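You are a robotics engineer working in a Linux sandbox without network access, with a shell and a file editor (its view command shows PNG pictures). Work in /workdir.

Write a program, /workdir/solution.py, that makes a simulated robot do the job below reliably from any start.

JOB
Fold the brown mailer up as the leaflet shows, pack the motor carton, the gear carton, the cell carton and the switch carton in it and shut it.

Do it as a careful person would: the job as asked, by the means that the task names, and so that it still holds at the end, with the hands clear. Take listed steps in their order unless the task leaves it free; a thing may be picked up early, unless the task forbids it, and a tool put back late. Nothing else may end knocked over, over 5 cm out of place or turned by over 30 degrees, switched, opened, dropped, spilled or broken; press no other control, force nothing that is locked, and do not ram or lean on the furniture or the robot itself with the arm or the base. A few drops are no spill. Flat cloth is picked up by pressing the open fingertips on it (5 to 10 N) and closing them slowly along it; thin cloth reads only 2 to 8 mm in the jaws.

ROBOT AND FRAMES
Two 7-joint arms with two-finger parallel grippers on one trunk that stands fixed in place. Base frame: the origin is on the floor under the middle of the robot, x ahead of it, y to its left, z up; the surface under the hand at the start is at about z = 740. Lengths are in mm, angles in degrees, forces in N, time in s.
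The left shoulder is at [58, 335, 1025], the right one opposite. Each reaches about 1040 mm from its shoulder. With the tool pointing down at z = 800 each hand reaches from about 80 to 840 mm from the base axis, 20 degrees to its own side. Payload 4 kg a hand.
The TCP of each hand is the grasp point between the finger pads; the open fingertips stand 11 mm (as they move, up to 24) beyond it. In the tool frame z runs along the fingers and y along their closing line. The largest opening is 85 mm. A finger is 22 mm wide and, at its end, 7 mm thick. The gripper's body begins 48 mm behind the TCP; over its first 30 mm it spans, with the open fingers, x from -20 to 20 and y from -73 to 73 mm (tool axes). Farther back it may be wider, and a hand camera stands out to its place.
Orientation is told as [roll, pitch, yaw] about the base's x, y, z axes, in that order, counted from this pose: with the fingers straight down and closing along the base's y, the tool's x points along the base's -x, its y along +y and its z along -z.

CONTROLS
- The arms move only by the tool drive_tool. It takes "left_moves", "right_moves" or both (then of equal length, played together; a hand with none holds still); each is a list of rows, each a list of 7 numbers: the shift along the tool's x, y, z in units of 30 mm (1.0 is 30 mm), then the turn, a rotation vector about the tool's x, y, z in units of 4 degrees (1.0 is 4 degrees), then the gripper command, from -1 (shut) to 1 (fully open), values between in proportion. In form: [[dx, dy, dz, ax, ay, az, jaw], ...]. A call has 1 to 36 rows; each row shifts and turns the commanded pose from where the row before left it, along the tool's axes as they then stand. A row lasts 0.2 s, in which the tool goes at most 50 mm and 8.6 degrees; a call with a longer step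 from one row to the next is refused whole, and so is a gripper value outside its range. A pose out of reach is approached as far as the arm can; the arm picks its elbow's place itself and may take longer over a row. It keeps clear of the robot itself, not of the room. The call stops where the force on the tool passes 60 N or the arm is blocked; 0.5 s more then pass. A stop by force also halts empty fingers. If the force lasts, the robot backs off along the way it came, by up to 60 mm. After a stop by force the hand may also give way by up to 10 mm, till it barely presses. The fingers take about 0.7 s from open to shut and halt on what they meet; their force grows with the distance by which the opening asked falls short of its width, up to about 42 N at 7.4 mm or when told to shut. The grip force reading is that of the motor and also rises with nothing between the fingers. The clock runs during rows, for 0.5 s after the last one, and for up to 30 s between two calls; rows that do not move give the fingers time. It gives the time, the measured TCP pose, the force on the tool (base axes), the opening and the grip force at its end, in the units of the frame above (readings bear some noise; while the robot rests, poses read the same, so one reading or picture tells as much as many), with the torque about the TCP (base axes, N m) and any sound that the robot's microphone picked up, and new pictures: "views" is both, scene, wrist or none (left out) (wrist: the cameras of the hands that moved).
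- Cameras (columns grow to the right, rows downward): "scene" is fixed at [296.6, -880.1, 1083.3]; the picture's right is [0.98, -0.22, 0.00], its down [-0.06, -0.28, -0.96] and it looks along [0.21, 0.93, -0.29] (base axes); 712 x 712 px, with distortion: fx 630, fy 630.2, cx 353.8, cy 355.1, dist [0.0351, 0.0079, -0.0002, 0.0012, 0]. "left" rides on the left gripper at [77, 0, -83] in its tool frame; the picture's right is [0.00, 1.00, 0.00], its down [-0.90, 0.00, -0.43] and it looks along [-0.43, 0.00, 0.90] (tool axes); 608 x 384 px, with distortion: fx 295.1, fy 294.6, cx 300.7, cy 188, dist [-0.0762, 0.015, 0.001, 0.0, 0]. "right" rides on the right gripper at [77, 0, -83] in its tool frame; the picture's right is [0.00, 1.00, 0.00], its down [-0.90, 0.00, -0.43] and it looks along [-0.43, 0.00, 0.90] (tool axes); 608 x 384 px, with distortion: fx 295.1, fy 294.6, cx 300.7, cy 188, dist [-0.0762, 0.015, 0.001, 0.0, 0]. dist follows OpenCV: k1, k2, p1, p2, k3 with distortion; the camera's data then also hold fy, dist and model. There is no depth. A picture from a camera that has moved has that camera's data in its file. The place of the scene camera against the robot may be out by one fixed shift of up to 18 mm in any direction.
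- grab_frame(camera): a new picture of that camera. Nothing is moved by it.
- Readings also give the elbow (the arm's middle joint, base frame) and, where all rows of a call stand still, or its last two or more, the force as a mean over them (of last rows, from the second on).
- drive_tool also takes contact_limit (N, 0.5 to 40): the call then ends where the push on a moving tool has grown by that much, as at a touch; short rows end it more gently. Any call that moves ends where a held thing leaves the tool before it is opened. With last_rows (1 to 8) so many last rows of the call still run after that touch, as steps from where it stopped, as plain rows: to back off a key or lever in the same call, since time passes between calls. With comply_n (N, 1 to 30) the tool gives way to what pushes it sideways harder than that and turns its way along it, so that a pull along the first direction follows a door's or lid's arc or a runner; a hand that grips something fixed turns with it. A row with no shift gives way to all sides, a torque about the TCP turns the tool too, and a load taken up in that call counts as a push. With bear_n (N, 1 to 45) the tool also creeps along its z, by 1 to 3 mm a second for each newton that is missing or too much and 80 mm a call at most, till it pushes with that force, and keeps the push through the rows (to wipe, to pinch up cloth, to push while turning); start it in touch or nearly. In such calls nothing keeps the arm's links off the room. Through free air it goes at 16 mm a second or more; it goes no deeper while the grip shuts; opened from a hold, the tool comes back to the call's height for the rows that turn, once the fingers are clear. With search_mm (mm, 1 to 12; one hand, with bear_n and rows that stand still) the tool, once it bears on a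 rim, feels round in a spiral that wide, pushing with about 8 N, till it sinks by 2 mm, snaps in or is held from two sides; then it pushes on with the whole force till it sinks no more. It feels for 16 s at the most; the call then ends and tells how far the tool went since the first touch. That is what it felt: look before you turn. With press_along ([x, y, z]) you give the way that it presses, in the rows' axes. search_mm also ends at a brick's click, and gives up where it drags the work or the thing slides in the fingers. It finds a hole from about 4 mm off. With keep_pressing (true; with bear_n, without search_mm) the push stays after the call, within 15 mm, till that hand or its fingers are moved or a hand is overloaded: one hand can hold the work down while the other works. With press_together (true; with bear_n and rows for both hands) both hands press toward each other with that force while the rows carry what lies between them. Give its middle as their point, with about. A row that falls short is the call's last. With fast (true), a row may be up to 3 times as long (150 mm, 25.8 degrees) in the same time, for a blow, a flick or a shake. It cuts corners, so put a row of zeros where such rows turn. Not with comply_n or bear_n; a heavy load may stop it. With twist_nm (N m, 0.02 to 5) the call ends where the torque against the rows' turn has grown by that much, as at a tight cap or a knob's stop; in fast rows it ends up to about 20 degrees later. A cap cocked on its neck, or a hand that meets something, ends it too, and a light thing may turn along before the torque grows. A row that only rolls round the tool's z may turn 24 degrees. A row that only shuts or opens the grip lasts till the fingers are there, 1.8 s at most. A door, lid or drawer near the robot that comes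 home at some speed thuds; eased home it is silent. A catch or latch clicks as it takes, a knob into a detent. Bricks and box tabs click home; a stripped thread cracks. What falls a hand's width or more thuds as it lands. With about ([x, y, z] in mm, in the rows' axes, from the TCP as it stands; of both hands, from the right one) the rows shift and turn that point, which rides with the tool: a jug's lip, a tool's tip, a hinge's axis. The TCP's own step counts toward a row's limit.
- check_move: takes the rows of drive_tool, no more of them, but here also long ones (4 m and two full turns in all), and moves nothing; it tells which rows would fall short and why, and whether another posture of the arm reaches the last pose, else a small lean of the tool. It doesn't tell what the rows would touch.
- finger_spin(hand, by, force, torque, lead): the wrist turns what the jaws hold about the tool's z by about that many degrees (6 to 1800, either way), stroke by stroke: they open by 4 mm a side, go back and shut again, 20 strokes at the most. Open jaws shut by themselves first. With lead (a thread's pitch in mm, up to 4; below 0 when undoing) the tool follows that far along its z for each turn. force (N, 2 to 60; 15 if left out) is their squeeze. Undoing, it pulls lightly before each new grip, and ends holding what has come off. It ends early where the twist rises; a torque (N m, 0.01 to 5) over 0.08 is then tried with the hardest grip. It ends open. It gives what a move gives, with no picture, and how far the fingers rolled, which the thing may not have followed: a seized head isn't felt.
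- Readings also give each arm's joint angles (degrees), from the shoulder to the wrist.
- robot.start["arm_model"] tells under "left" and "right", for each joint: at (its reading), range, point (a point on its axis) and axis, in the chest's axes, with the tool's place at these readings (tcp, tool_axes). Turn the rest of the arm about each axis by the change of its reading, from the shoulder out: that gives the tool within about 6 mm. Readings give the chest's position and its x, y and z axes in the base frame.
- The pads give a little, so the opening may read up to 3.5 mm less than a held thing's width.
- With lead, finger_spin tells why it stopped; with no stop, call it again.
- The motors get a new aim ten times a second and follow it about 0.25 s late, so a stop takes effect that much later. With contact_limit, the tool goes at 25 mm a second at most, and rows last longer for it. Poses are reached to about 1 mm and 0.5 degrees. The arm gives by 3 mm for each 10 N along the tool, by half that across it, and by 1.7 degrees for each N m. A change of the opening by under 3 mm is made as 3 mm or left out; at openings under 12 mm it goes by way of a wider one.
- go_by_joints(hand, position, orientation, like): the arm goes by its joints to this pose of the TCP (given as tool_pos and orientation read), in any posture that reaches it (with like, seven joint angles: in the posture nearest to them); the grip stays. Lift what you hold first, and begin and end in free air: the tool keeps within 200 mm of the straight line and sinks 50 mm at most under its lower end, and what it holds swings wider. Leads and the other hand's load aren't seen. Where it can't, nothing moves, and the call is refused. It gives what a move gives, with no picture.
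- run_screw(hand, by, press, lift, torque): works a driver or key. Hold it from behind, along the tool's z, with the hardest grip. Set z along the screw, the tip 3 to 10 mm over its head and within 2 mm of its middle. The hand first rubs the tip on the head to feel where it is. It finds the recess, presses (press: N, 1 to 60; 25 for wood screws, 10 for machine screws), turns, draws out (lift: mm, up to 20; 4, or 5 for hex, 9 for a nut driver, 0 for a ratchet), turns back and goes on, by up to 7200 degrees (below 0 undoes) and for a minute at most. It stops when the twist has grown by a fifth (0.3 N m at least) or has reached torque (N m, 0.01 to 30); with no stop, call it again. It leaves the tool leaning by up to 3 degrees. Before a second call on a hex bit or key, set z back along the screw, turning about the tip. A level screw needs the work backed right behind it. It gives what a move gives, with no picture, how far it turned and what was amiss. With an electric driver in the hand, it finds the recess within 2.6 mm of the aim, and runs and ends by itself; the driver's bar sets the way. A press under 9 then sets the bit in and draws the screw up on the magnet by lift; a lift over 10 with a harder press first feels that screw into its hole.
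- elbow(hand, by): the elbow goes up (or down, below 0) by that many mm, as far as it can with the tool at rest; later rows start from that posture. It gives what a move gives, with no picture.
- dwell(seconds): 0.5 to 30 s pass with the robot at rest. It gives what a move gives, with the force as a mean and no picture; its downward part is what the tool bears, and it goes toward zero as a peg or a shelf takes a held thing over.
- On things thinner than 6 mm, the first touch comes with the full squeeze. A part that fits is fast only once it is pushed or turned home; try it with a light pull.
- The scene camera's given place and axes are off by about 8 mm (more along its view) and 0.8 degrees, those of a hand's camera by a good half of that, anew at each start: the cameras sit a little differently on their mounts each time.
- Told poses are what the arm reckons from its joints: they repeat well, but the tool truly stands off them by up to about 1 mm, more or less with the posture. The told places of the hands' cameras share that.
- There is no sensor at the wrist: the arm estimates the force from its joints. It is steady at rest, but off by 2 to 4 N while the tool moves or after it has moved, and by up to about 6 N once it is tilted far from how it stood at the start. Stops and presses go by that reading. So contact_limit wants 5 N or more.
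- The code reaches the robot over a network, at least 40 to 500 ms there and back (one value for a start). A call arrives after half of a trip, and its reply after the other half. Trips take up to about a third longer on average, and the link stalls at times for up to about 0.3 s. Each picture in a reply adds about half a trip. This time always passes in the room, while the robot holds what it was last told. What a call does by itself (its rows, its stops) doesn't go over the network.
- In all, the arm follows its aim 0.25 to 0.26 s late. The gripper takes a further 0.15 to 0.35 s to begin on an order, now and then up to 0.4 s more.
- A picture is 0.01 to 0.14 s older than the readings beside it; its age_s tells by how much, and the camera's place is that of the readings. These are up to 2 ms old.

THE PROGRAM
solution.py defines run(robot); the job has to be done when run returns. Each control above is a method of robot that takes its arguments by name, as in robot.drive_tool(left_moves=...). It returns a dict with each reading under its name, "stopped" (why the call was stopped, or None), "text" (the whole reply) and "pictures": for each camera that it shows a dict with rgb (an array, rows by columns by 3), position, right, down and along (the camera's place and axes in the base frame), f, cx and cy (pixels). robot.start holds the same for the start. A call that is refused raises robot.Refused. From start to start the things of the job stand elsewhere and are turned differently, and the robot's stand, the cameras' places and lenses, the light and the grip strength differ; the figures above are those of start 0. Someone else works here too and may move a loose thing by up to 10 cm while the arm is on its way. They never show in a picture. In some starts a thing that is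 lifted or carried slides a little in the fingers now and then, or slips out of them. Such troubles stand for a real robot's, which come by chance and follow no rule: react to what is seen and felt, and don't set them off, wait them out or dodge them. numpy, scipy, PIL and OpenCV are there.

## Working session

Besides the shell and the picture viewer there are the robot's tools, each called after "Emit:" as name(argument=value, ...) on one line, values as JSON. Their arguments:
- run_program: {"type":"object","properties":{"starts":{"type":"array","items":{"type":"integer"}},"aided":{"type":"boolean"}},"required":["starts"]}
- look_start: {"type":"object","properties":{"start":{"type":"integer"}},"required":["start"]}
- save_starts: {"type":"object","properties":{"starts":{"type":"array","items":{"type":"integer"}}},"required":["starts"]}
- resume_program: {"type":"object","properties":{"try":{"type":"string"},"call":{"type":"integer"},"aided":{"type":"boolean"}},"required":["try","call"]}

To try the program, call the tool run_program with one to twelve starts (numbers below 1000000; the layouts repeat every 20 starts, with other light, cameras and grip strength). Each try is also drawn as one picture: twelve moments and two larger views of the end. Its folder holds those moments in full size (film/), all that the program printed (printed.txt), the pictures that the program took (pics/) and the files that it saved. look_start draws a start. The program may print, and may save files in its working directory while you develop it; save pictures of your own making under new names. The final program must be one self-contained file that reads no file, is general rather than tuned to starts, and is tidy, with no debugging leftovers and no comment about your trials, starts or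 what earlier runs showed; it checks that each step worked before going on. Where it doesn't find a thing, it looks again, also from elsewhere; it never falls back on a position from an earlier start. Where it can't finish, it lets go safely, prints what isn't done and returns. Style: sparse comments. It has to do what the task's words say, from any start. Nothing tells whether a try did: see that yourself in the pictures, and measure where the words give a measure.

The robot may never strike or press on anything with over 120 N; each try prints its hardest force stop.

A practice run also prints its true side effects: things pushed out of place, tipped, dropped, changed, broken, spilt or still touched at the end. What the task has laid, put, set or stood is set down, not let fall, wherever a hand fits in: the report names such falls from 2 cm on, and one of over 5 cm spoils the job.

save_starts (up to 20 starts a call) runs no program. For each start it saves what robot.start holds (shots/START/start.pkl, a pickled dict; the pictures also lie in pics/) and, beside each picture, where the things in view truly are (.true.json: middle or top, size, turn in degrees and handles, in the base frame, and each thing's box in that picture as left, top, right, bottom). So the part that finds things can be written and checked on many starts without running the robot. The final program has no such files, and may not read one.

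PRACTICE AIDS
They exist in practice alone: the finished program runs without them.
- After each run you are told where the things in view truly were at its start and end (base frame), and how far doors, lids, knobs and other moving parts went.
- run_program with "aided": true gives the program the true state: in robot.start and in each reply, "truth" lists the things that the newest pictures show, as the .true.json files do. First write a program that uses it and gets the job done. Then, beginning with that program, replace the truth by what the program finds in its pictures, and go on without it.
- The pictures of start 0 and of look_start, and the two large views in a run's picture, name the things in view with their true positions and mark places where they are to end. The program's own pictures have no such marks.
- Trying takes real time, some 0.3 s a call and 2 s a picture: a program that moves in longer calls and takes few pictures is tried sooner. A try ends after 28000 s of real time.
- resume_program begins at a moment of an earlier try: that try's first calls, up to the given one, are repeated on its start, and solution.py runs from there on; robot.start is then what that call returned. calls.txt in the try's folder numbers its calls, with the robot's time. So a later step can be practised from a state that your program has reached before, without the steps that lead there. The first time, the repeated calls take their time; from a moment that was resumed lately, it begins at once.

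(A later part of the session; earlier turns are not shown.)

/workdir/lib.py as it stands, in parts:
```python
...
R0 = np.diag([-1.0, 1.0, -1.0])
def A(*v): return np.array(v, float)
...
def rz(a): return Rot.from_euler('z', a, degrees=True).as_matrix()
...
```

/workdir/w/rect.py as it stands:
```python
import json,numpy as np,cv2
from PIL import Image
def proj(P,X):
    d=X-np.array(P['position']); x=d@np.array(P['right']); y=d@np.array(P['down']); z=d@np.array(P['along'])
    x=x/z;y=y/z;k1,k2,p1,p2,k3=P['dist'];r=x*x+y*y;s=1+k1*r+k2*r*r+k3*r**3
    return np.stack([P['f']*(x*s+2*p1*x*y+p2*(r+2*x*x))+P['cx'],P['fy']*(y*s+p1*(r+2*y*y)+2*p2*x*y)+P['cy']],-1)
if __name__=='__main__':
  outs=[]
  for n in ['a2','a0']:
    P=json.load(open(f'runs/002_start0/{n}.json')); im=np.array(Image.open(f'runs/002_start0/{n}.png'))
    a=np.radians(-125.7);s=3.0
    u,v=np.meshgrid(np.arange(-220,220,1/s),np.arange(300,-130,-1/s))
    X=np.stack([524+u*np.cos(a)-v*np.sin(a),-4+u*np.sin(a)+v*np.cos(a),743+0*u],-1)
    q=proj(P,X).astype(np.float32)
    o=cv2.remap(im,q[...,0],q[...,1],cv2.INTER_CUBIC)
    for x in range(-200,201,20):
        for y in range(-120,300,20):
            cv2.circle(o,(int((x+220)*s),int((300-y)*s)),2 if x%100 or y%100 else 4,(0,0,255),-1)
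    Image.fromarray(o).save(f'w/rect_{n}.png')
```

View /workdir/w/scenes.png

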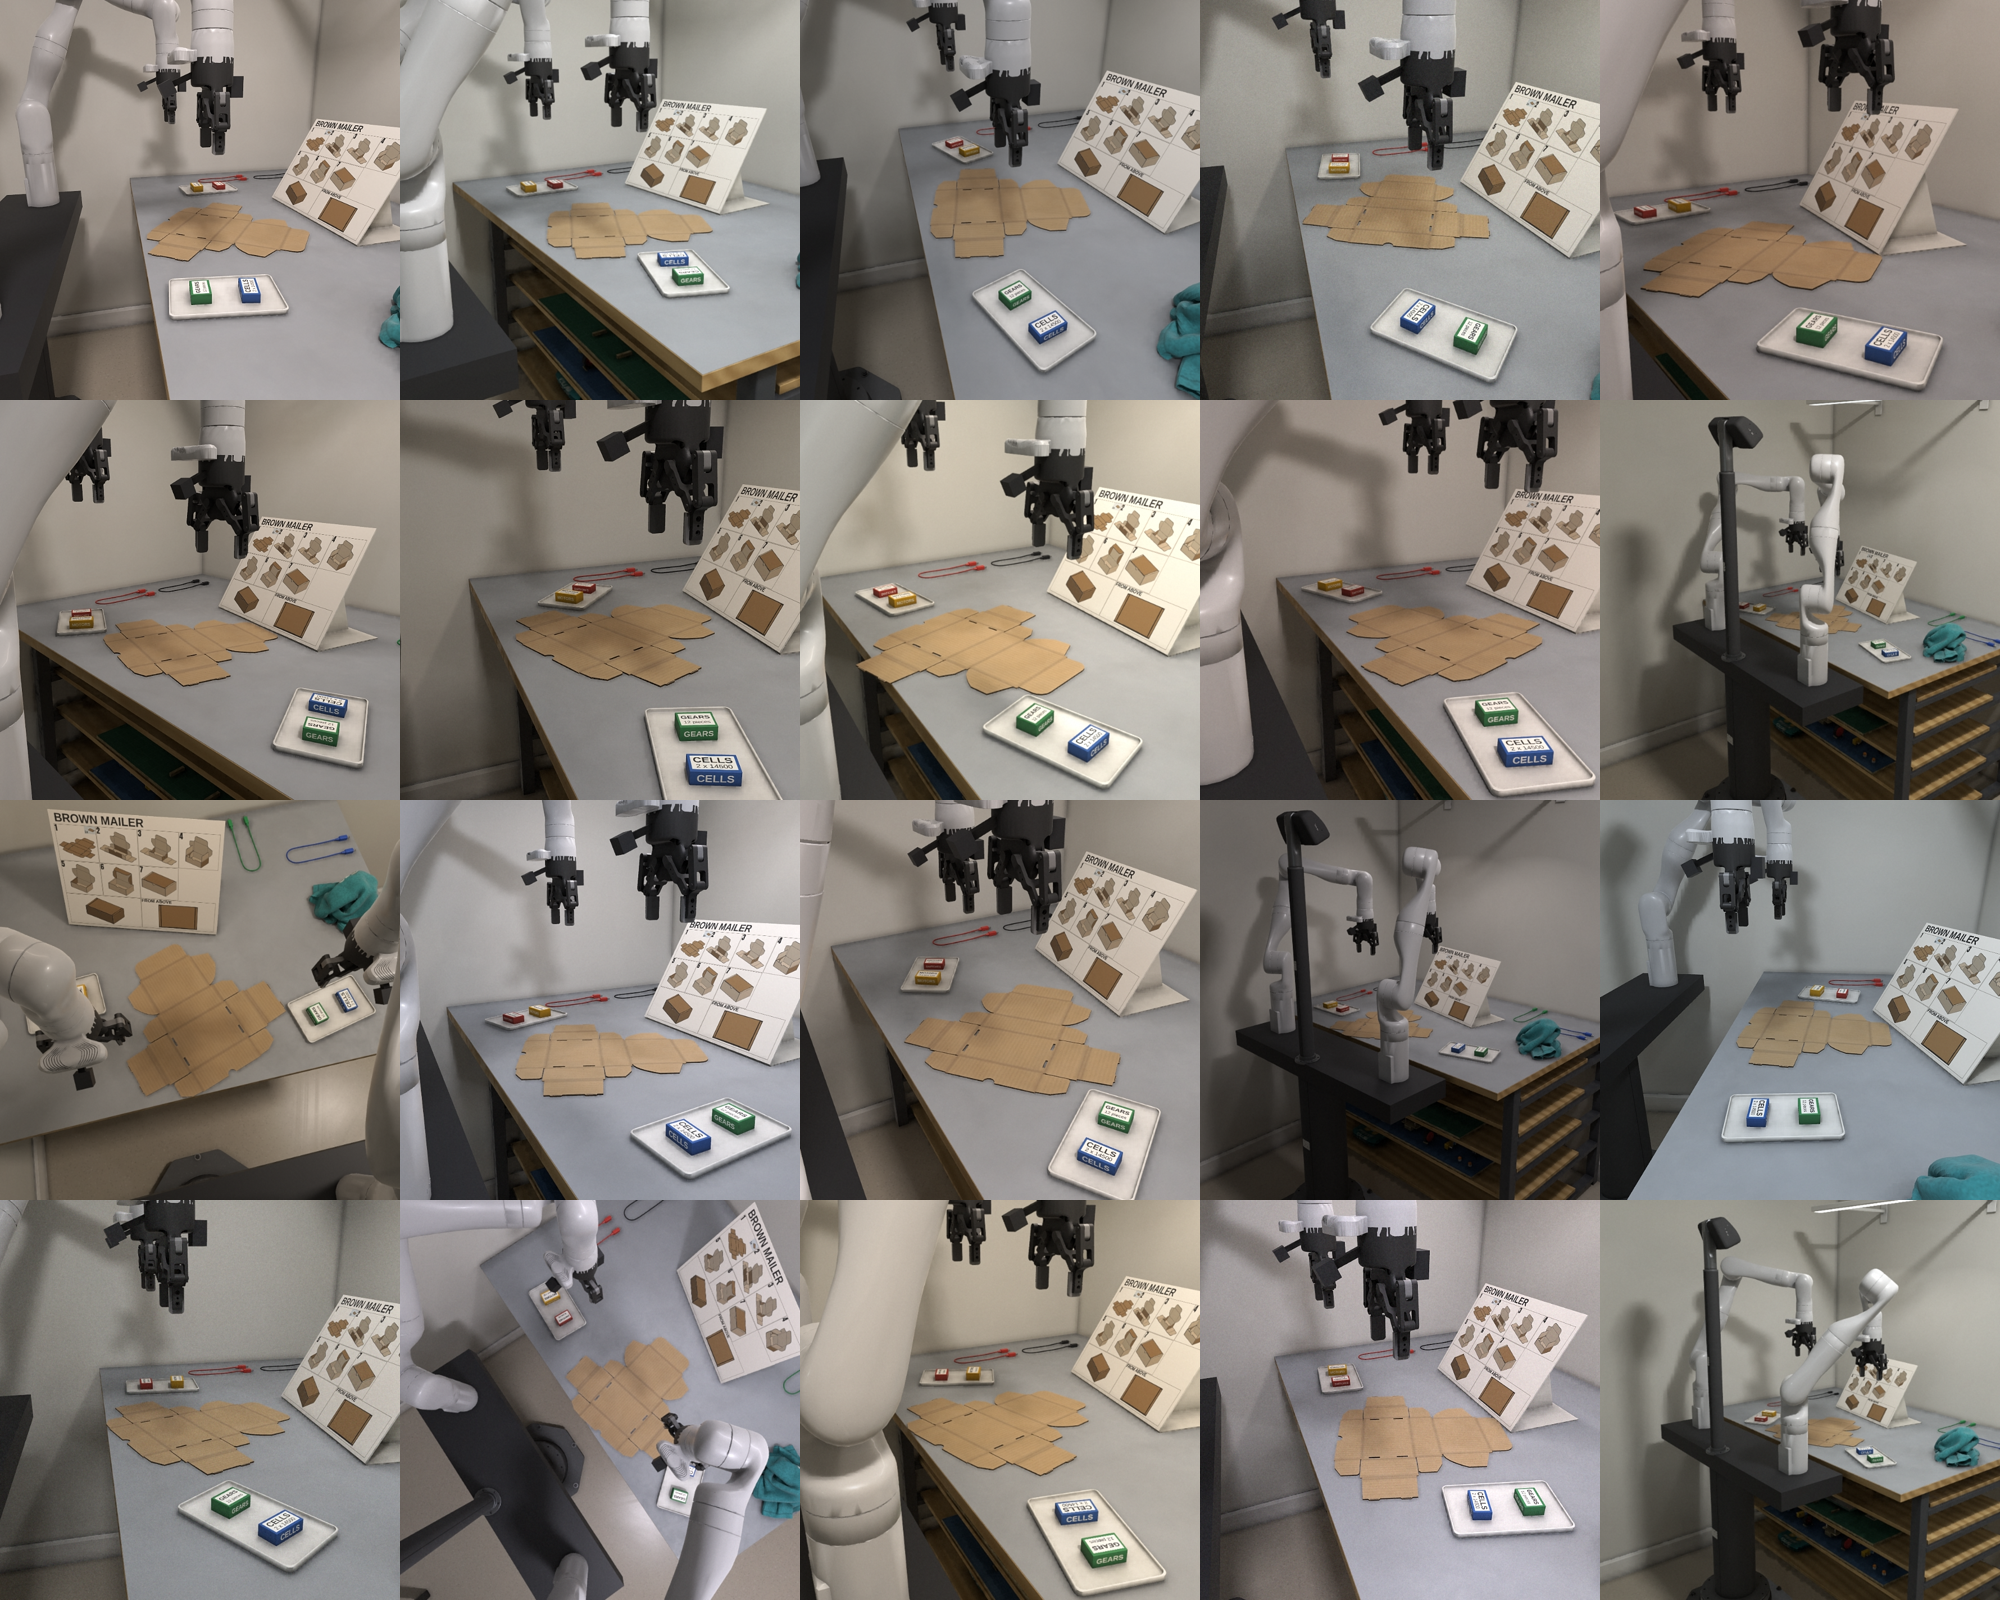

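```bash
cd /workdir; python -c "
import pickle,json,numpy as np
s=pickle.load(open('shots/14/start.pkl','rb'))
print(s.keys()); print(json.dumps(s['arm_model'])[:3000])
for i in range(20):
    s=pickle.load(open(f'shots/{i}/start.pkl','rb')); P=s['pictures']['scene']; print(i,np.round(P['position']),np.round(P['along'],2),P['f'],s['left_tool_pos'],s['right_tool_pos'],s.get('chest position'))
"; cat w/top.py; cat runs/010_start14/solution.py | sed -n '/^def run/,$p'
```

```text
dict_keys(['stopped', 'text', 'clock', 'left_tool_pos', 'left_orientation', 'left_ft_force', 'left_torque', 'left_grip_width', 'left_finger_force', 'left_joint angles', 'left_elbow', 'right_tool_pos', 'right_orientation', 'right_ft_force', 'right_torque', 'right_grip_width', 'right_finger_force', 'right_joint angles', 'right_elbow', 'chest position', 'chest axes', 'pictures', 'arm_model'])
{"left": {"at": [-1.46, 29.11, -34.7, 77.11, 16.41, 78.73, 146.95], "range": [[-175.0, 175.0], [-126.0, 126.0], [-175.0, 175.0], [2.0, 145.0], [-175.0, 175.0], [-117.0, 117.0], [-175.0, 175.0]], "point": [[60.0, 330.0, -128.4], [59.9, 335.4, 0.0], [162.0, 344.4, 183.8], [261.3, 341.7, 369.4], [429.7, 225.0, 330.5], [516.8, 168.3, 309.9], [516.8, 168.1, 142.4]], "axis": [[0.0, 0.0, -1.0], [-0.0255, 0.9997, 0.0], [0.4863, 0.0124, 0.8737], [0.4762, 0.8346, -0.277], [0.8226, -0.5341, -0.1949], [0.5446, 0.8387, 0.0001], [0.0005, -0.0003, -1.0]], "slides": [false, false, false, false, false, false, false], "tcp": [516.8, 168.0, 0.4], "tool_axes": [[-1.0, -0.0009, -0.0005], [-0.0009, 1.0, -0.0003], [0.0005, -0.0003, -1.0]]}, "right": {"at": [-31.65, 34.29, -74.17, 83.36, 32.9, 86.73, 138.47], "range": [[-175.0, 175.0], [-126.0, 126.0], [-175.0, 175.0], [2.0, 145.0], [-175.0, 175.0], [-117.0, 117.0], [-175.0, 175.0]], "point":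 [[60.0, -330.0, -128.4], [57.2, -334.6, 0.0], [154.7, -402.2, 173.8], [252.2, -460.2, 351.1], [404.6, -318.2, 342.6], [483.7, -247.9, 336.6], [483.6, -247.9, 169.1]], "axis": [[0.0, 0.0, 1.0], [0.5247, 0.8513, 0.0], [-0.4796, 0.2956, -0.8262], [-0.5335, 0.6493, 0.542], [-0.7475, -0.6618, 0.0571], [-0.6629, 0.7487, -0.0003], [-0.0001, 0.0003, 1.0]], "slides": [false, false, false, false, false, false, false], "tcp": [483.6, -247.9, 27.1], "tool_axes": [[-1.0, 0.0002, -0.0001], [0.0002, 1.0, -0.0003], [0.0001, -0.0003, -1.0]]}}
0 [ 297. -880. 1083.] [ 0.21  0.93 -0.29] 630.0 [477.5, 259.2, 1012.2] [480.4, -253.6, 1001.4] [0.0, -0.1, 1024.7]
1 [  -56. -1115.  1140.] [ 0.47  0.85 -0.24] 942.0 [516.2, 262.7, 988.6] [488.3, -239.9, 1015.5] [0.0, -0.0, 1024.8]
2 [ 314. -791. 1250.] [ 0.25  0.82 -0.51] 695.6 [496.7, 318.5, 1038.6] [518.1, -164.0, 975.7] [0.2, 0.2, 1024.7]
3 [ 334. -872. 1205.] [ 0.26  0.87 -0.42] 764.0 [440.8, 129.4, 1062.6] [535.7, -287.8, 998.5] [0.1, 0.1, 1024.7]
4 [ -37. -779. 1052.] [ 0.55  0.81 -0.22] 942.0 [536.9, 325.5, 995.5] [522.4, -146.5, 1017.7] [-0.0, -0.0, 1024.8]
5 [ -35. -769. 1093.] [ 0.64  0.72 -0.27] 811.1 [442.4, 126.9, 1073.3] [491.8, -231.5, 996.4] [-0.0, 0.1, 1025.0]
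6 [ 221. -707. 1087.] [ 0.34  0.89 -0.3 ] 880.5 [475.3, 263.2, 1066.7] [521.8, -152.2, 999.1] [-0.0, 0.0, 1024.8]
7 [  37. -831. 1165.] [ 0.47  0.81 -0.36] 882.3 [430.5, 162.3, 1082.1] [493.8, -229.0, 983.0] [-0.0, -0.2, 1024.9]
8 [  64. -854. 1081.] [ 0.41  0.86 -0.3 ] 818.5 [540.4, 54.2, 1064.8] [501.5, -292.6, 1050.9] [0.1, -0.2, 1024.7]
9 [ -969. -1602.  1516.] [ 0.57  0.77 -0.29] 942.0 [511.3, 363.6, 1009.0] [374.7, -34.1, 1011.7] [0.0, -0.1, 1024.9]
10 [ 211.   -0. 1726.] [ 0.35 -0.09 -0.93] 713.8 [440.2, 131.6, 1040.6] [462.6, -349.3, 1044.6] [0.0, 0.0, 1024.9]
11 [  83. -802. 1052.] [ 0.44  0.87 -0.24] 785.3 [495.8, 222.4, 1012.3] [485.8, -245.1, 1042.6] [0.0, -0.0, 1024.7]
12 [ 115. -668. 1272.] [ 0.42  0.77 -0.48] 842.5 [500.7, 210.6, 985.6] [434.9, -149.1, 1073.2] [-0.1, -0.0, 1024.8]
13 [-1053. -1486.  1487.] [ 0.68  0.68 -0.28] 942.0 [470.0, 272.2, 1018.8] [446.6, -111.4, 1082.7] [0.0, 0.1, 1024.8]
14 [ 649. -951. 1145.] [-0.07  0.94 -0.34] 647.9 [516.8, 168.2, 1025.3] [483.6, -247.8, 1051.9] [0.2, -0.1, 1024.9]
15 [ 318. -792. 1091.] [ 0.23  0.93 -0.3 ] 814.4 [473.9, 361.2, 1030.6] [454.5, -71.7, 1030.5] [-0.1, 0.0, 1024.9]
16 [ 372.   -4. 1812.] [ 0.05  0.08 -1.  ] 575.6 [558.0, 329.0, 987.9] [522.7, -147.8, 1014.1] [-0.0, 0.0, 1024.7]
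17 [  -4. -741. 1156.] [ 0.43  0.83 -0.37] 826.4 [417.1, 193.8, 1079.1] [448.1, -104.0, 1055.0] [-0.1, 0.0, 1024.7]
18 [ 254. -799. 1208.] [ 0.34  0.83 -0.44] 675.5 [449.9, 95.5, 1031.0] [457.0, -294.1, 1045.6] [-0.0, 0.2, 1024.8]
19 [ -964. -1698.  1415.] [ 0.58  0.77 -0.25] 942.0 [444.9, 114.6, 1045.3] [470.5, -272.1, 1012.1] [-0.0, -0.1, 1024.8]
import pickle,json,numpy as np,cv2,sys
sys.path.insert(0,'w')
from rect import proj
from PIL import Image
outs=[]
s=0.3
y,x=np.meshgrid(np.arange(660,-660,-1/s),np.arange(1100,-50,-1/s))
X=np.stack([x,y,740+0*x],-1)
for i in range(20):
    S=pickle.load(open(f'shots/{i}/start.pkl','rb')); o=np.zeros(x.shape+(3,),np.uint8)
    for c in ['scene','left','right']:
        P=S['pictures'][c]; q=proj(P,X).astype(np.float32); d=X-P['position']; z=d@P['along']
        r=np.hypot(d@P['right'],d@P['down'])/z
        im=cv2.remap(P['rgb'],q[...,0],q[...,1],cv2.INTER_LINEAR)
        ok=(z>0)&(r<1.5)&(q[...,0]>0)&(q[...,0]<P['rgb'].shape[1]-1)&(q[...,1]>0)&(q[...,1]<(240 if c!='scene' else 711))
        o[ok]=im[ok]
    for xx in range(0,1100,200):
        for yy in range(-600,601,200): cv2.circle(o,(int((660-yy)*s),int((1100-xx)*s)),2,(255,0,0),-1)
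    cv2.putText(o,str(i),(5,20),0,0.7,(255,255,0),2)
    outs.append(o)
Image.fromarray(np.vstack([np.hstack(outs[k*5:k*5+5]) for k in range(4)])).save('w/m.png')
def run(robot):
    t0 = time.time()
    b = Bot(robot)
    def frame():
        m = b.T['brown mailer']; C = A(*m['centre'][:2], 740); M = rz(m['yaw']); Y = rz(m['yaw'] + 90)
        return C, M, Y, lambda u, v, z: C + M @ A(u, v, z)
    for tilt, g, N, v in [(0, 70, 4, 4), (0, 70, 15, 4), (0, 0, 6, 8), (30, 70, 6, 3), (0, 70, 6, 4), (0, 70, 6, 4)]:
        C, M, Y, W = frame()
        if C[0] < 478: break
        RL = Y @ rx(-tilt) @ rz(90) @ R0; L = 16 if g else 24
        dn = list(RL.T @ A(0, 0, -1))
        b.go('left', [(W(0, 0, 25) - L * RL[:, 2], RL, g)] + [(None, None, None)] * 3 + [(W(0, 0, 5 + tilt / 6) - L * RL[:, 2], RL, g)])
        b.go('left', [(None, None, None)] * 5, bear_n=N, press_along=dn); p0 = b.p['left'].copy(); b.show('left', 'press')
        b.go('left', [(b.p['left'] + A(-24, 0, 0), None, None)], v=v, bear_n=N, press_along=dn); print('  drag', b.p['left'] - p0, b.last['left_ft_force'])
        b.go('left', [(b.p['left'] + A(0, 0, 30), None, None)])
        b.snap('left', 'd'); b.state((tilt, g, N, v))
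    C, M, Y, W = frame()
    RL = Y @ rx(-30) @ rz(90) @ R0; dn = list(RL.T @ A(0, 0, -1))
    b.go('left', [(W(-50, 0, 30) - 16 * RL[:, 2], RL, 70), (W(-50, 0, 11) - 16 * RL[:, 2], RL, 70)])
    b.go('left', [(None, None, None)] * 2, bear_n=15, press_along=dn, keep_pressing=True); b.show('left', 'hold')
    if C[0] > 480: return
    off = A(-11, 0, 24); U = 45
    R = Y @ ry(-30) @ R0
    tip = lambda: M.T @ (A(*b.last['right_tool_pos']) + b.R['right'] @ off - C)
    b.go('right', [(W(U, -130, 60) - R @ off, R, 0), (W(U, -130, -14) - R @ off, R, 0), (W(U, -107, -14) - R @ off, R, 0)] + [(None, None, None)] * 2, v=25); b.show('right')
    b.snap('right', 'e')
    for v, z in [(-105, -5), (-103, 3), (-98, 12), (-88, 25), (-72, 35), (-58, 40)]:
        b.go('right', [(W(U, v, z) - R @ off, R, 0)] + [(None, None, None)] * 2, v=5)
        b.snap('right', 's%03d' % -v); print((v, z), tip(), b.last['right_ft_force'], b.last['right_torque'], b.T['front wall']['now'])
    b.go('right', [(W(U, -110, 30) - R @ off, R, 0)] + [(None, None, None)] * 2, v=20)
    b.snap('right', 'u90'); b.state('   released')
    for v in [-43, -28]:
        b.go('right', [(W(U, v, 38) - R @ off, R, 0)] + [(None, None, None)] * 2, v=12); b.show('right', v)
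        b.snap('right', 't%d' % -v); b.state()
        b.go('right', [(W(U, -110, 30) - R @ off, R, 0)], v=25)
        b.snap('right', 'u%d' % -v); b.state('   released')
    robot.dwell(seconds=10); b.snap('right', 'v'); b.state('   10 s')
    print(time.time() - t0)
```

```bash
cd /workdir; cat > chk.py <<'EOF'
import numpy as np, pickle, cv2
from scipy.spatial.transform import Rotation as Rot
from scipy.spatial import cKDTree
from scipy.optimize import least_squares
from lib import A, rx, ry, rz, R0
AM = pickle.load(open('/workdir/shots/14/start.pkl','rb'))['arm_model']; CH = A(0,0,1024.8)
def fk(h, q):
    m = AM[h]; R = np.eye(3); t = np.zeros(3); pts=[]
    for i in range(7):
        p = np.array(m['point'][i]); pts.append(R@p+t+CH)
        Q = Rot.from_rotvec(np.array(m['axis'][i])*np.radians(q[i]-m['at'][i])).as_matrix()
        t = t + R@(p-Q@p); R = R@Q
    return R@np.array(m['tcp'])+t+CH, R@np.array(m['tool_axes']).T, pts
def ik(h, p, R, q0=None, margin=3):
    m = AM[h]; q0 = np.array(m['at'] if q0 is None else q0, float); rg = np.array(m['range']); lo, hi = rg[:,0]+margin, rg[:,1]-margin
    q0 = np.clip(q0, lo+.1, hi-.1)
    def f(q):
        a, B, _ = fk(h, q); return np.r_[a-p, Rot.from_matrix(R.T@B).as_rotvec()*200, (q-q0)*0.01]
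    r = least_squares(f, q0, bounds=(lo,hi), max_nfev=60)
    return r.x, np.linalg.norm(r.fun[:6])
def prism(poly, x0, x1, s=2.5):
    poly = cv2.convexHull(np.array(poly,np.float32))[:,0].astype(float); out=[]
    for a,b in zip(poly, np.roll(poly,-1,0)):
        for t in np.linspace(0,1,int(np.linalg.norm(b-a)/s)+2)[:-1]:
            for x in np.linspace(x0,x1,int((x1-x0)/s)+2): out.append((x,*(a+(b-a)*t)))
    lo,hi=poly.min(0),poly.max(0)
    for y in np.arange(lo[0],hi[0],s*1.5):
        for z in np.arange(lo[1],hi[1],s*1.5):
            if cv2.pointPolygonTest(poly.astype(np.float32),(float(y),float(z)),False)>=0: out+= [(x0,y,z),(x1,y,z)]
    return np.array(out)
circ=lambda c,r:[(c[0]+r*np.cos(t),c[1]+r*np.sin(t)) for t in np.linspace(0,6.283,9)[:-1]]
rect=lambda a,b,c,d:[(a,c),(b,c),(b,d),(a,d)]
def cyl(r,z0,z1,s=4): return np.array([(r*np.cos(t),r*np.sin(t),z) for t in np.arange(0,6.283,s/r) for z in np.arange(z0,z1+.1,s)])
_G={}
def tiplen(w):
    return 60.9+np.sqrt(57.5**2-(w/2+7.5-13.2)**2)+44.5-138.4
def grip(w):
    w=round(w)
    if w in _G: return _G[w]
    h=w/2; yj=h+7.5; th=np.arccos((yj-13.2)/57.5); zj=60.9+57.5*np.sin(th); d=th-np.radians(49.9)
    de=(30.6+31.5*np.cos(d)+3.8*np.sin(d),54.9+31.5*np.sin(d)-3.8*np.cos(d))
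    P={'pad':prism([(h,zj+44.5),(h+6,zj+44.5),(h+13,zj+39),(h+14,zj+7),(h,zj+7)],-11,11,2),
       'link':np.vstack([prism(circ((yj,zj),6)+circ((yj+18,zj-6.5),6)+circ(de,7)+circ((30.6,54.9),7),-14,14),prism(circ((13.2,60.9),6)+circ((yj,zj),6),-19.5,19.5)])}
    for k in P: P[k]=np.vstack([P[k],P[k]*[1,-1,1]])
    P['base']=np.vstack([prism(rect(-38,38,45,75),-24,24,3),cyl(38,0,55)]); P['wrist']=np.vstack([cyl(46,-170,0,6),prism(rect(-45,45,-35,-10),0,78,6)])
    P['cam']=np.vstack([prism(rect(-22,22,25,66),58,102,4),prism(rect(-8,8,10,40),35,70,4)]); P['box']=prism(rect(-20,20,22,68),-57,-33,3)
    _G[w]={k:v-[0,0,138.4] for k,v in P.items()}; return _G[w]
def T(R=np.eye(3),t=(0,0,0)):
    M=np.eye(4); M[:3,:3]=R; M[:3,3]=t; return M
def hinge(p,ax,a):
    R=Rot.from_rotvec(np.array(ax,float)*np.radians(a)).as_matrix(); p=np.array(p,float); return T(R,p-R@p)
def panels(J, base=np.eye(4)):
    g=lambda k:J.get(k,0); F=base@T(t=(0,0,1.4)); P={'floor':(F,rect(-88,88,-56.5,56.5))}
    f=F@hinge((0,-56.5,0),(-1,0,0),g('f')); b=F@hinge((0,56.5,0),(1,0,0),g('b')); l=b@hinge((0,114.7,0),(1,0,0),g('l'))
    P['f']=(f,rect(-85,85,-113.5,-56.5)); P['b']=(b,rect(-85,85,56.5,114.7)); P['l']=(l,rect(-77.2,77.2,114.7,224.4))
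    P['t']=(l@hinge((0,224.4,0),(1,0,0),g('t')),rect(-73,73,224.4,275.5))
    for s,n in((1,'R'),(-1,'L')):
        m=lambda q:[(s*a,c) for a,c in q]; ear=[(85,58.5),(139,58.5),(139,98),(112,112),(85,113)]
        P['fe'+n]=(f@hinge((85*s,0,0),(0,-s,0),g('fe'+n)),m([(a,-c) for a,c in ear])); P['be'+n]=(b@hinge((85*s,0,0),(0,-s,0),g('be'+n)),m(ear))
        P['w'+n]=(l@hinge((77.2*s,0,0),(0,-s,0),g('w'+n)),m([(77.2,117),(100,130),(115,147),(127,168),(127,203),(77.2,220)]))
        o=F@hinge((88.2*s,0,0),(0,-s,0),g('o'+n)); t=o@hinge((146.2*s,0,0),(0,-s,0),g('p'+n)); i=t@hinge((153.1*s,0,0),(0,-s,0),g('i'+n))
        P['o'+n]=(o,m(rect(88.2,146.2,-58,58))); P['p'+n]=(t,m(rect(146.2,153.1,-55.5,55.5))); P['i'+n]=(i,m([(153.1,-55.5),(210,-52),(210,52),(153.1,55.5)]))
    return P
def pdist(X,M,poly):
    Y=(X-M[:3,3])@M[:3,:3]; poly=np.array(poly,float); c=poly.mean(0); d=np.full(len(Y),-1e9)
    for a,b in zip(poly,np.roll(poly,-1,0)):
        n=A(b[1]-a[1],a[0]-b[0]); n/=np.linalg.norm(n); n*=np.sign(n@(a-c)); d=np.maximum(d,(Y[:,:2]-a)@n)
    e=np.abs(Y[:,2])-1.4
    return np.where((d<0)&(e<0),np.maximum(d,e),np.hypot(np.maximum(d,0),np.maximum(e,0))).min()
def clear(p,R,w,P,lim=10,skip=(),other=None,table=True):
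    out=[]
    for k,X in grip(w).items():
        X=X@R.T+p
        if table and X[:,2].min()<lim: out.append(f'{k}-table {X[:,2].min():.0f}')
        for n,(M,poly) in P.items():
            if (k,n) in skip: continue
            d=pdist(X,M,poly)
            if d<lim: out.append(f'{k}-{n} {d:.0f}')
    if other is not None:
        X=np.vstack(list(grip(w).values()))[::3]@R.T+p; Y=np.vstack(list(grip(other[2]).values()))[::3]@other[1].T+other[0]
        out.append(f'hands {cKDTree(X).query(Y)[0].min():.0f}')
    return ', '.join(out)
def frame(z,x):
    z=np.array(z,float); z/=np.linalg.norm(z); x=np.array(x,float); x-=z*(x@z); x/=np.linalg.norm(x); return np.c_[x,np.cross(z,x),z]
def world(p,R,C=(480,0),yaw=-90): return A(C[0],C[1],740)+rz(yaw)@p, rz(yaw)@R
cs=lambda a:(np.cos(np.radians(a)),np.sin(np.radians(a)))
EOF
cat > w/t1.py <<'EOF'
import sys; sys.path.insert(0,'/workdir')
from chk import *
print(tiplen(0),tiplen(85),tiplen(70))
def rr(a,c,beta,u0,r0):
    ca,sa=cs(a); H=A(0,56.5-113*ca,1.4+113*sa); cp,sp=cs(a+c); rad=A(0,-cp,sp); cb,sb=cs(beta)
    e=cb*rad+A(sb,0,0); R=frame(-e,(-1,0,0)); tip=H+r0*rad+A(u0,0,0)
    return tip+24*e,R
for C in [(495,0),(400,0),(300,0)]:
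  for beta in (20,35):
    q=None
    for a,c in [(0,45),(30,40),(60,25),(90,10),(110,0),(130,-10),(150,-30),(150,-15),(150,0)]:
        p,R=rr(a,c,beta,25,30); q,e=ik('right',*world(p,R,C),q)
        base=hinge((0,56.5,1.4),(-1,0,0),a)
        print(C,beta,a,c,'ik %.0f'%e,np.round(q),clear(p,R,3,panels({'f':c,'b':a},base),skip=[('pad','f')]) if C[0]==495 else '')
EOF
python w/t1.py
```

```text
24.216780755299396 11.181557238286643 16.47484209171364
(495, 0) 20 0 45 ik 10 [   9.   95.  -80.  142.  -39. -114.  134.] link-f 5
(495, 0) 20 30 40 ik 0 [  -7.   93. -112.  124.  -73.  -99.  162.] link-f 5
(495, 0) 20 60 25 ik 21 [  -9.   89. -117.  104.  -87.  -98.  172.] link-f 5
(495, 0) 20 90 10 ik 68 [  -5.   93. -126.   87.  -87. -106.  172.] link-f 5
(495, 0) 20 110 0 ik 98 [  -4.   95. -129.   77.  -87. -106.  172.] link-f 5
(495, 0) 20 130 -10 ik 126 [  -3.   97. -131.   67.  -87. -105.  172.] link-f 5
(495, 0) 20 150 -30 ik 139 [  -6.   97. -123.   68.  -87.  -97.  172.] link-f 5
(495, 0) 20 150 -15 ik 156 [  -2.  102. -139.   55.  -86. -106.  172.] link-f 5
(495, 0) 20 150 0 ik 167 [   1.  106. -153.   43.  -85. -112.  172.] link-f 5
(495, 0) 35 0 45 ik 34 [-17. 106. -85. 142. -28. -86. 164.] link-f 2
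(495, 0) 35 30 40 ik 0 [ -22.   96. -107.  130.  -69.  -78.  170.] link-f 2
(495, 0) 35 60 25 ik 29 [ -23.   88. -109.  114.  -87.  -73.  172.] link-f 2
(495, 0) 35 90 10 ik 65 [ -13.   99. -128.   95.  -87.  -95.  172.] link-f 2
(495, 0) 35 110 0 ik 89 [ -10.  101. -133.   84.  -87.  -98.  172.] link-f 2
(495, 0) 35 130 -10 ik 111 [  -8.  103. -136.   73.  -87.  -99.  172.] link-f 2
(495, 0) 35 150 -30 ik 124 [ -10.  103. -127.   73.  -87.  -91.  172.] link-f 2
(495, 0) 35 150 -15 ik 132 [  -5.  108. -144.   60.  -86. -101.  172.] link-f 2
(495, 0) 35 150 0 ik 136 [  -1.  110. -157.   47.  -86. -107.  172.] link-f 2
(400, 0) 20 0 45 ik 32 [  38.   81.  -68.  142.  -64. -114.   95.] 
(400, 0) 20 30 40 ik 0 [  -1.   82. -105.  137.  -79.  -94.  138.] 
(400, 0) 20 60 25 ik 0 [  -9.   86. -117.  115.  -94.  -95.  163.] 
(400, 0) 20 90 10 ik 21 [  -2.   98. -134.   94.  -92. -114.  172.] 
(400, 0) 20 110 0 ik 51 [  -2.   99. -135.   84.  -92. -114.  172.] 
(400, 0) 20 130 -10 ik 80 [  -1.  102. -137.   74.  -91. -114.  172.] 
(400, 0) 20 150 -30 ik 95 [  -2.  103. -135.   74.  -87. -112.  172.] 
(400, 0) 20 150 -15 ik 109 [  -1.  106. -142.   62.  -91. -114.  172.] 
(400, 0) 20 150 0 ik 119 [  -0.  109. -144.   51.  -97. -114.  172.] 
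(400, 0) 35 0 45 ik 77 [  32.   85.  -70.  142.  -54. -114.  104.] 
(400, 0) 35 30 40 ik 10 [-19.  67. -86. 142. -63. -52. 137.] 
(400, 0) 35 60 25 ik 0 [ -27.   76. -100.  123.  -97.  -57.  171.] 
(400, 0) 35 90 10 ik 23 [  -4.  109. -146.  103.  -87. -114.  172.] 
(400, 0) 35 110 0 ik 46 [  -3.  109. -148.   92.  -87. -114.  172.] 
(400, 0) 35 130 -10 ik 68 [  -3.  110. -149.   81.  -87. -113.  172.] 
(400, 0) 35 150 -30 ik 84 [  -7.  110. -139.   81.  -87. -105.  172.] 
(400, 0) 35 150 -15 ik 89 [  -1.  113. -154.   67.  -87. -114.  172.] 
(400, 0) 35 150 0 ik 90 [  -1.  115. -157.   55.  -92. -114.  172.] 
(300, 0) 20 0 45 ik 26 [  66.   80.  -63.  142.   97.  114. -114.] 
(300, 0) 20 30 40 ik 12 [ 14.  53. -86. 142.  94.  68. -67.] 
(300, 0) 20 60 25 ik 0 [ -10.   65. -103.  129.   78.   69.  -33.] 
(300, 0) 20 90 10 ik 0 [ -14.   77. -106.  107.   65.   80.   -8.] 
(300, 0) 20 110 0 ik 0 [ -13.   83. -105.   91.   60.   87.    4.] 
(300, 0) 20 130 -10 ik 0 [ -10.   88. -104.   75.   57.   95.   14.] 
(300, 0) 20 150 -30 ik 0 [  -9.   90. -102.   70.   59.   95.   19.] 
(300, 0) 20 150 -15 ik 0 [  -3.   94. -103.   49.   53.  107.   25.] 
(300, 0) 20 150 0 ik 4 [  7.  87. -48.  27.   2. 114.  46.] 
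(300, 0) 35 0 45 ik 68 [  81.   83.  -47.  142.  -79. -114.   49.] 
(300, 0) 35 30 40 ik 51 [ -3.  53. -86. 142. -80. -50. 127.] 
(300, 0) 35 60 25 ik 0 [-25.  61. -95. 139. -89. -42. 146.] 
(300, 0) 35 90 10 ik 0 [ -24.   86. -110.  117. -109.  -70.  172.] 
(300, 0) 35 110 0 ik 0 [  -6.  111. -144.  102.  -97. -110.  172.] 
(300, 0) 35 130 -10 ik 21 [  -4.  115. -148.   92.  -94. -114.  172.] 
(300, 0) 35 150 -30 ik 39 [  -3.  117. -148.   91.  -90. -114.  172.] 
(300, 0) 35 150 -15 ik 43 [  -3.  118. -149.   78.  -96. -114.  172.] 
(300, 0) 35 150 0 ik 45 [  -3.  120. -149.   66. -102. -114.  172.] 
```

```bash
cd /workdir; cat >> chk.py <<'EOF'
def jac(h,q):
    m=AM[h]; R=np.eye(3); t=np.zeros(3); ax=[]; pt=[]
    for i in range(7):
        p=np.array(m['point'][i]); a=np.array(m['axis'][i]); ax.append(R@a); pt.append(R@p+t+CH)
        K=np.array([[0,-a[2],a[1]],[a[2],0,-a[0]],[-a[1],a[0],0]]); th=np.radians(q[i]-m['at'][i]); Q=np.eye(3)+np.sin(th)*K+(1-np.cos(th))*K@K
        t=t+R@(p-Q@p); R=R@Q
    P=R@np.array(m['tcp'])+t+CH; ax=np.array(ax)
    return P,R@np.array(m['tool_axes']).T,np.r_[np.cross(ax,P-np.array(pt)).T,ax.T*200]*np.pi/180
def track(h,p,R,q=None):
    m=AM[h]; q=np.array(m['at'] if q is None else q,float); rg=np.array(m['range']); mid=rg.mean(1); half=(rg[:,1]-rg[:,0])/2
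    for it in range(150):
        P,B,J=jac(h,q); e=np.r_[p-P,Rot.from_matrix(R@B.T).as_rotvec()*200]; n=np.linalg.norm(e)
        if n<0.3 and it>8: break
        x=(q-mid)/half; Wt=np.diag(np.maximum(1-x**8,0.002)); Ji=Wt@J.T@np.linalg.inv(J@Wt@J.T+0.05*np.eye(6))
        q=np.clip(q+Ji@(e*min(1,15/max(n,1e-9)))+(np.eye(7)-np.linalg.pinv(J)@J)@(-4*x**7),rg[:,0],rg[:,1])
    return q,n
EOF
cat > w/t1.py <<'EOF'
import sys; sys.path.insert(0,'/workdir')
from chk import *
def rr(a,c,beta,u0,r0):
    ca,sa=cs(a); H=A(0,56.5-113*ca,1.4+113*sa); cp,sp=cs(a+c); rad=A(0,-cp,sp); cb,sb=cs(beta)
    e=cb*rad+A(sb,0,0); R=frame(-e,(-1,0,0)); tip=H+r0*rad+A(u0,0,0)
    return tip+24*e,R
for C in [(495,0),(400,0),(270,0)]:
  for beta in (0,25):
    q,_=track('right',A(450,-100,900),rz(-90)@R0)
    for a,c in [(0,70),(0,45),(30,45),(90,10),(130,-10),(150,-30),(150,-15),(150,0)]:
        p,R=rr(a,c,beta,25,30); q,e=track('right',*world(p,R,C),q)
        print(C,beta,a,c,'ik %.0f'%e,np.round(q))
EOF
python w/t1.py
```

```text
(495, 0) 0 0 70 ik 0 [ 41.  38. -12. 115.  60.  27. -14.]
(495, 0) 0 0 45 ik 0 [ 73.  47.   6. 129. 109.  39. -87.]
(495, 0) 0 30 45 ik 0 [ 32.  33. -20. 107.  38.  37.  13.]
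(495, 0) 0 90 10 ik 0 [ 17.  55. -31.  52.  19.  86.  49.]
(495, 0) 0 130 -10 ik 48 [ 22.  79.  -1.   2. -12. 116.  63.]
(495, 0) 0 150 -30 ik 58 [ 23.  80.  78.   2. -90. 113.  64.]
(495, 0) 0 150 -15 ik 102 [  20.   83.  108.    2. -128.  116.   61.]
(495, 0) 0 150 0 ik 143 [  17.   85.  103.    2. -131.  117.   57.]
(495, 0) 25 0 70 ik 0 [ 34.  37.   3. 132.  36. -23.  26.]
(495, 0) 25 0 45 ik 11 [   4.   91.  -72.  145.  -31. -105.  131.]
(495, 0) 25 30 45 ik 0 [-19.  75. -94. 122. -83. -65. 165.]
(495, 0) 25 90 10 ik 60 [  -6.   96. -130.   85.  -87. -105.  175.]
(495, 0) 25 130 -10 ik 116 [  -3.   99. -136.   61.  -87. -106.  175.]
(495, 0) 25 150 -30 ik 129 [  -4.  100. -130.   60.  -87. -100.  175.]
(495, 0) 25 150 -15 ik 143 [  -1.  103. -143.   47.  -86. -107.  175.]
(495, 0) 25 150 0 ik 153 [   2.  105. -154.   35.  -86. -111.  175.]
(400, 0) 0 0 70 ik 0 [ 55.  34. -10. 125.  65.  26. -33.]
(400, 0) 0 0 45 ik 0 [ 86.  47.   1. 133.  95.  44. -90.]
(400, 0) 0 30 45 ik 0 [ 42.  27. -19. 118.  40.  34.  -1.]
(400, 0) 0 90 10 ik 0 [ 16.  44. -33.  75.  16.  74.  42.]
(400, 0) 0 130 -10 ik 0 [ 22.  75. -29.  15.  12. 117.  57.]
(400, 0) 0 150 -30 ik 9 [ 23.  80. -16.   8.   2. 117.  61.]
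(400, 0) 0 150 -15 ik 52 [ 19.  82. -24.   9.   3. 117.  59.]
(400, 0) 0 150 0 ik 93 [ 16.  85. -33.  10.   4. 117.  55.]
(400, 0) 25 0 70 ik 0 [ 17.  42. -37. 145. -28. -37.  83.]
(400, 0) 25 0 45 ik 41 [  38.   81.  -60.  145.  -55. -113.   89.]
(400, 0) 25 30 45 ik 0 [-12.  71. -95. 136. -79. -68. 142.]
(400, 0) 25 90 10 ik 13 [  -2.  102. -140.   95.  -89. -116.  175.]
(400, 0) 25 130 -10 ik 69 [  -0.  104. -143.   71.  -89. -116.  175.]
(400, 0) 25 150 -30 ik 85 [  -2.  105. -138.   70.  -87. -111.  175.]
(400, 0) 25 150 -15 ik 96 [   1.  107. -147.   56.  -89. -116.  175.]
(400, 0) 25 150 0 ik 105 [   3.  109. -154.   43.  -91. -117.  175.]
(270, 0) 0 0 70 ik 0 [ 73.  32. -15. 132.  64.  31. -56.]
(270, 0) 0 0 45 ik 0 [102.  47.  -8. 130.  72.  52. -89.]
(270, 0) 0 30 45 ik 0 [ 58.  23. -23. 127.  42.  36. -25.]
(270, 0) 0 90 10 ik 0 [ 18.  33. -38.  98.  13.  62.  31.]
(270, 0) 0 130 -10 ik 0 [ 14.  56. -36.  66.  10.  88.  45.]
(270, 0) 0 150 -30 ik 0 [ 15.  61. -35.  61.  11.  88.  47.]
(270, 0) 0 150 -15 ik 0 [ 17.  74. -34.  39.   7. 109.  51.]
(270, 0) 0 150 0 ik 27 [ 17.  83. -34.  28.   1. 117.  51.]
(270, 0) 25 0 70 ik 41 [ 31.  70. -83. 145. -75. -87.  93.]
(270, 0) 25 0 45 ik 27 [  78.   80.  -57.  145.  -84. -112.   51.]
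(270, 0) 25 30 45 ik 20 [ 10.  49. -85. 145. -81. -57. 108.]
(270, 0) 25 90 10 ik 0 [ -20.   72. -103.  115. -117.  -67.  170.]
(270, 0) 25 130 -10 ik 3 [  -2.  109. -140.   86. -100. -116.  175.]
(270, 0) 25 150 -30 ik 26 [  -1.  112. -141.   85.  -94. -116.  175.]
(270, 0) 25 150 -15 ik 42 [   0.  114. -144.   71.  -99. -116.  175.]
(270, 0) 25 150 0 ik 49 [   1.  115. -144.   59. -105. -117.  175.]
```

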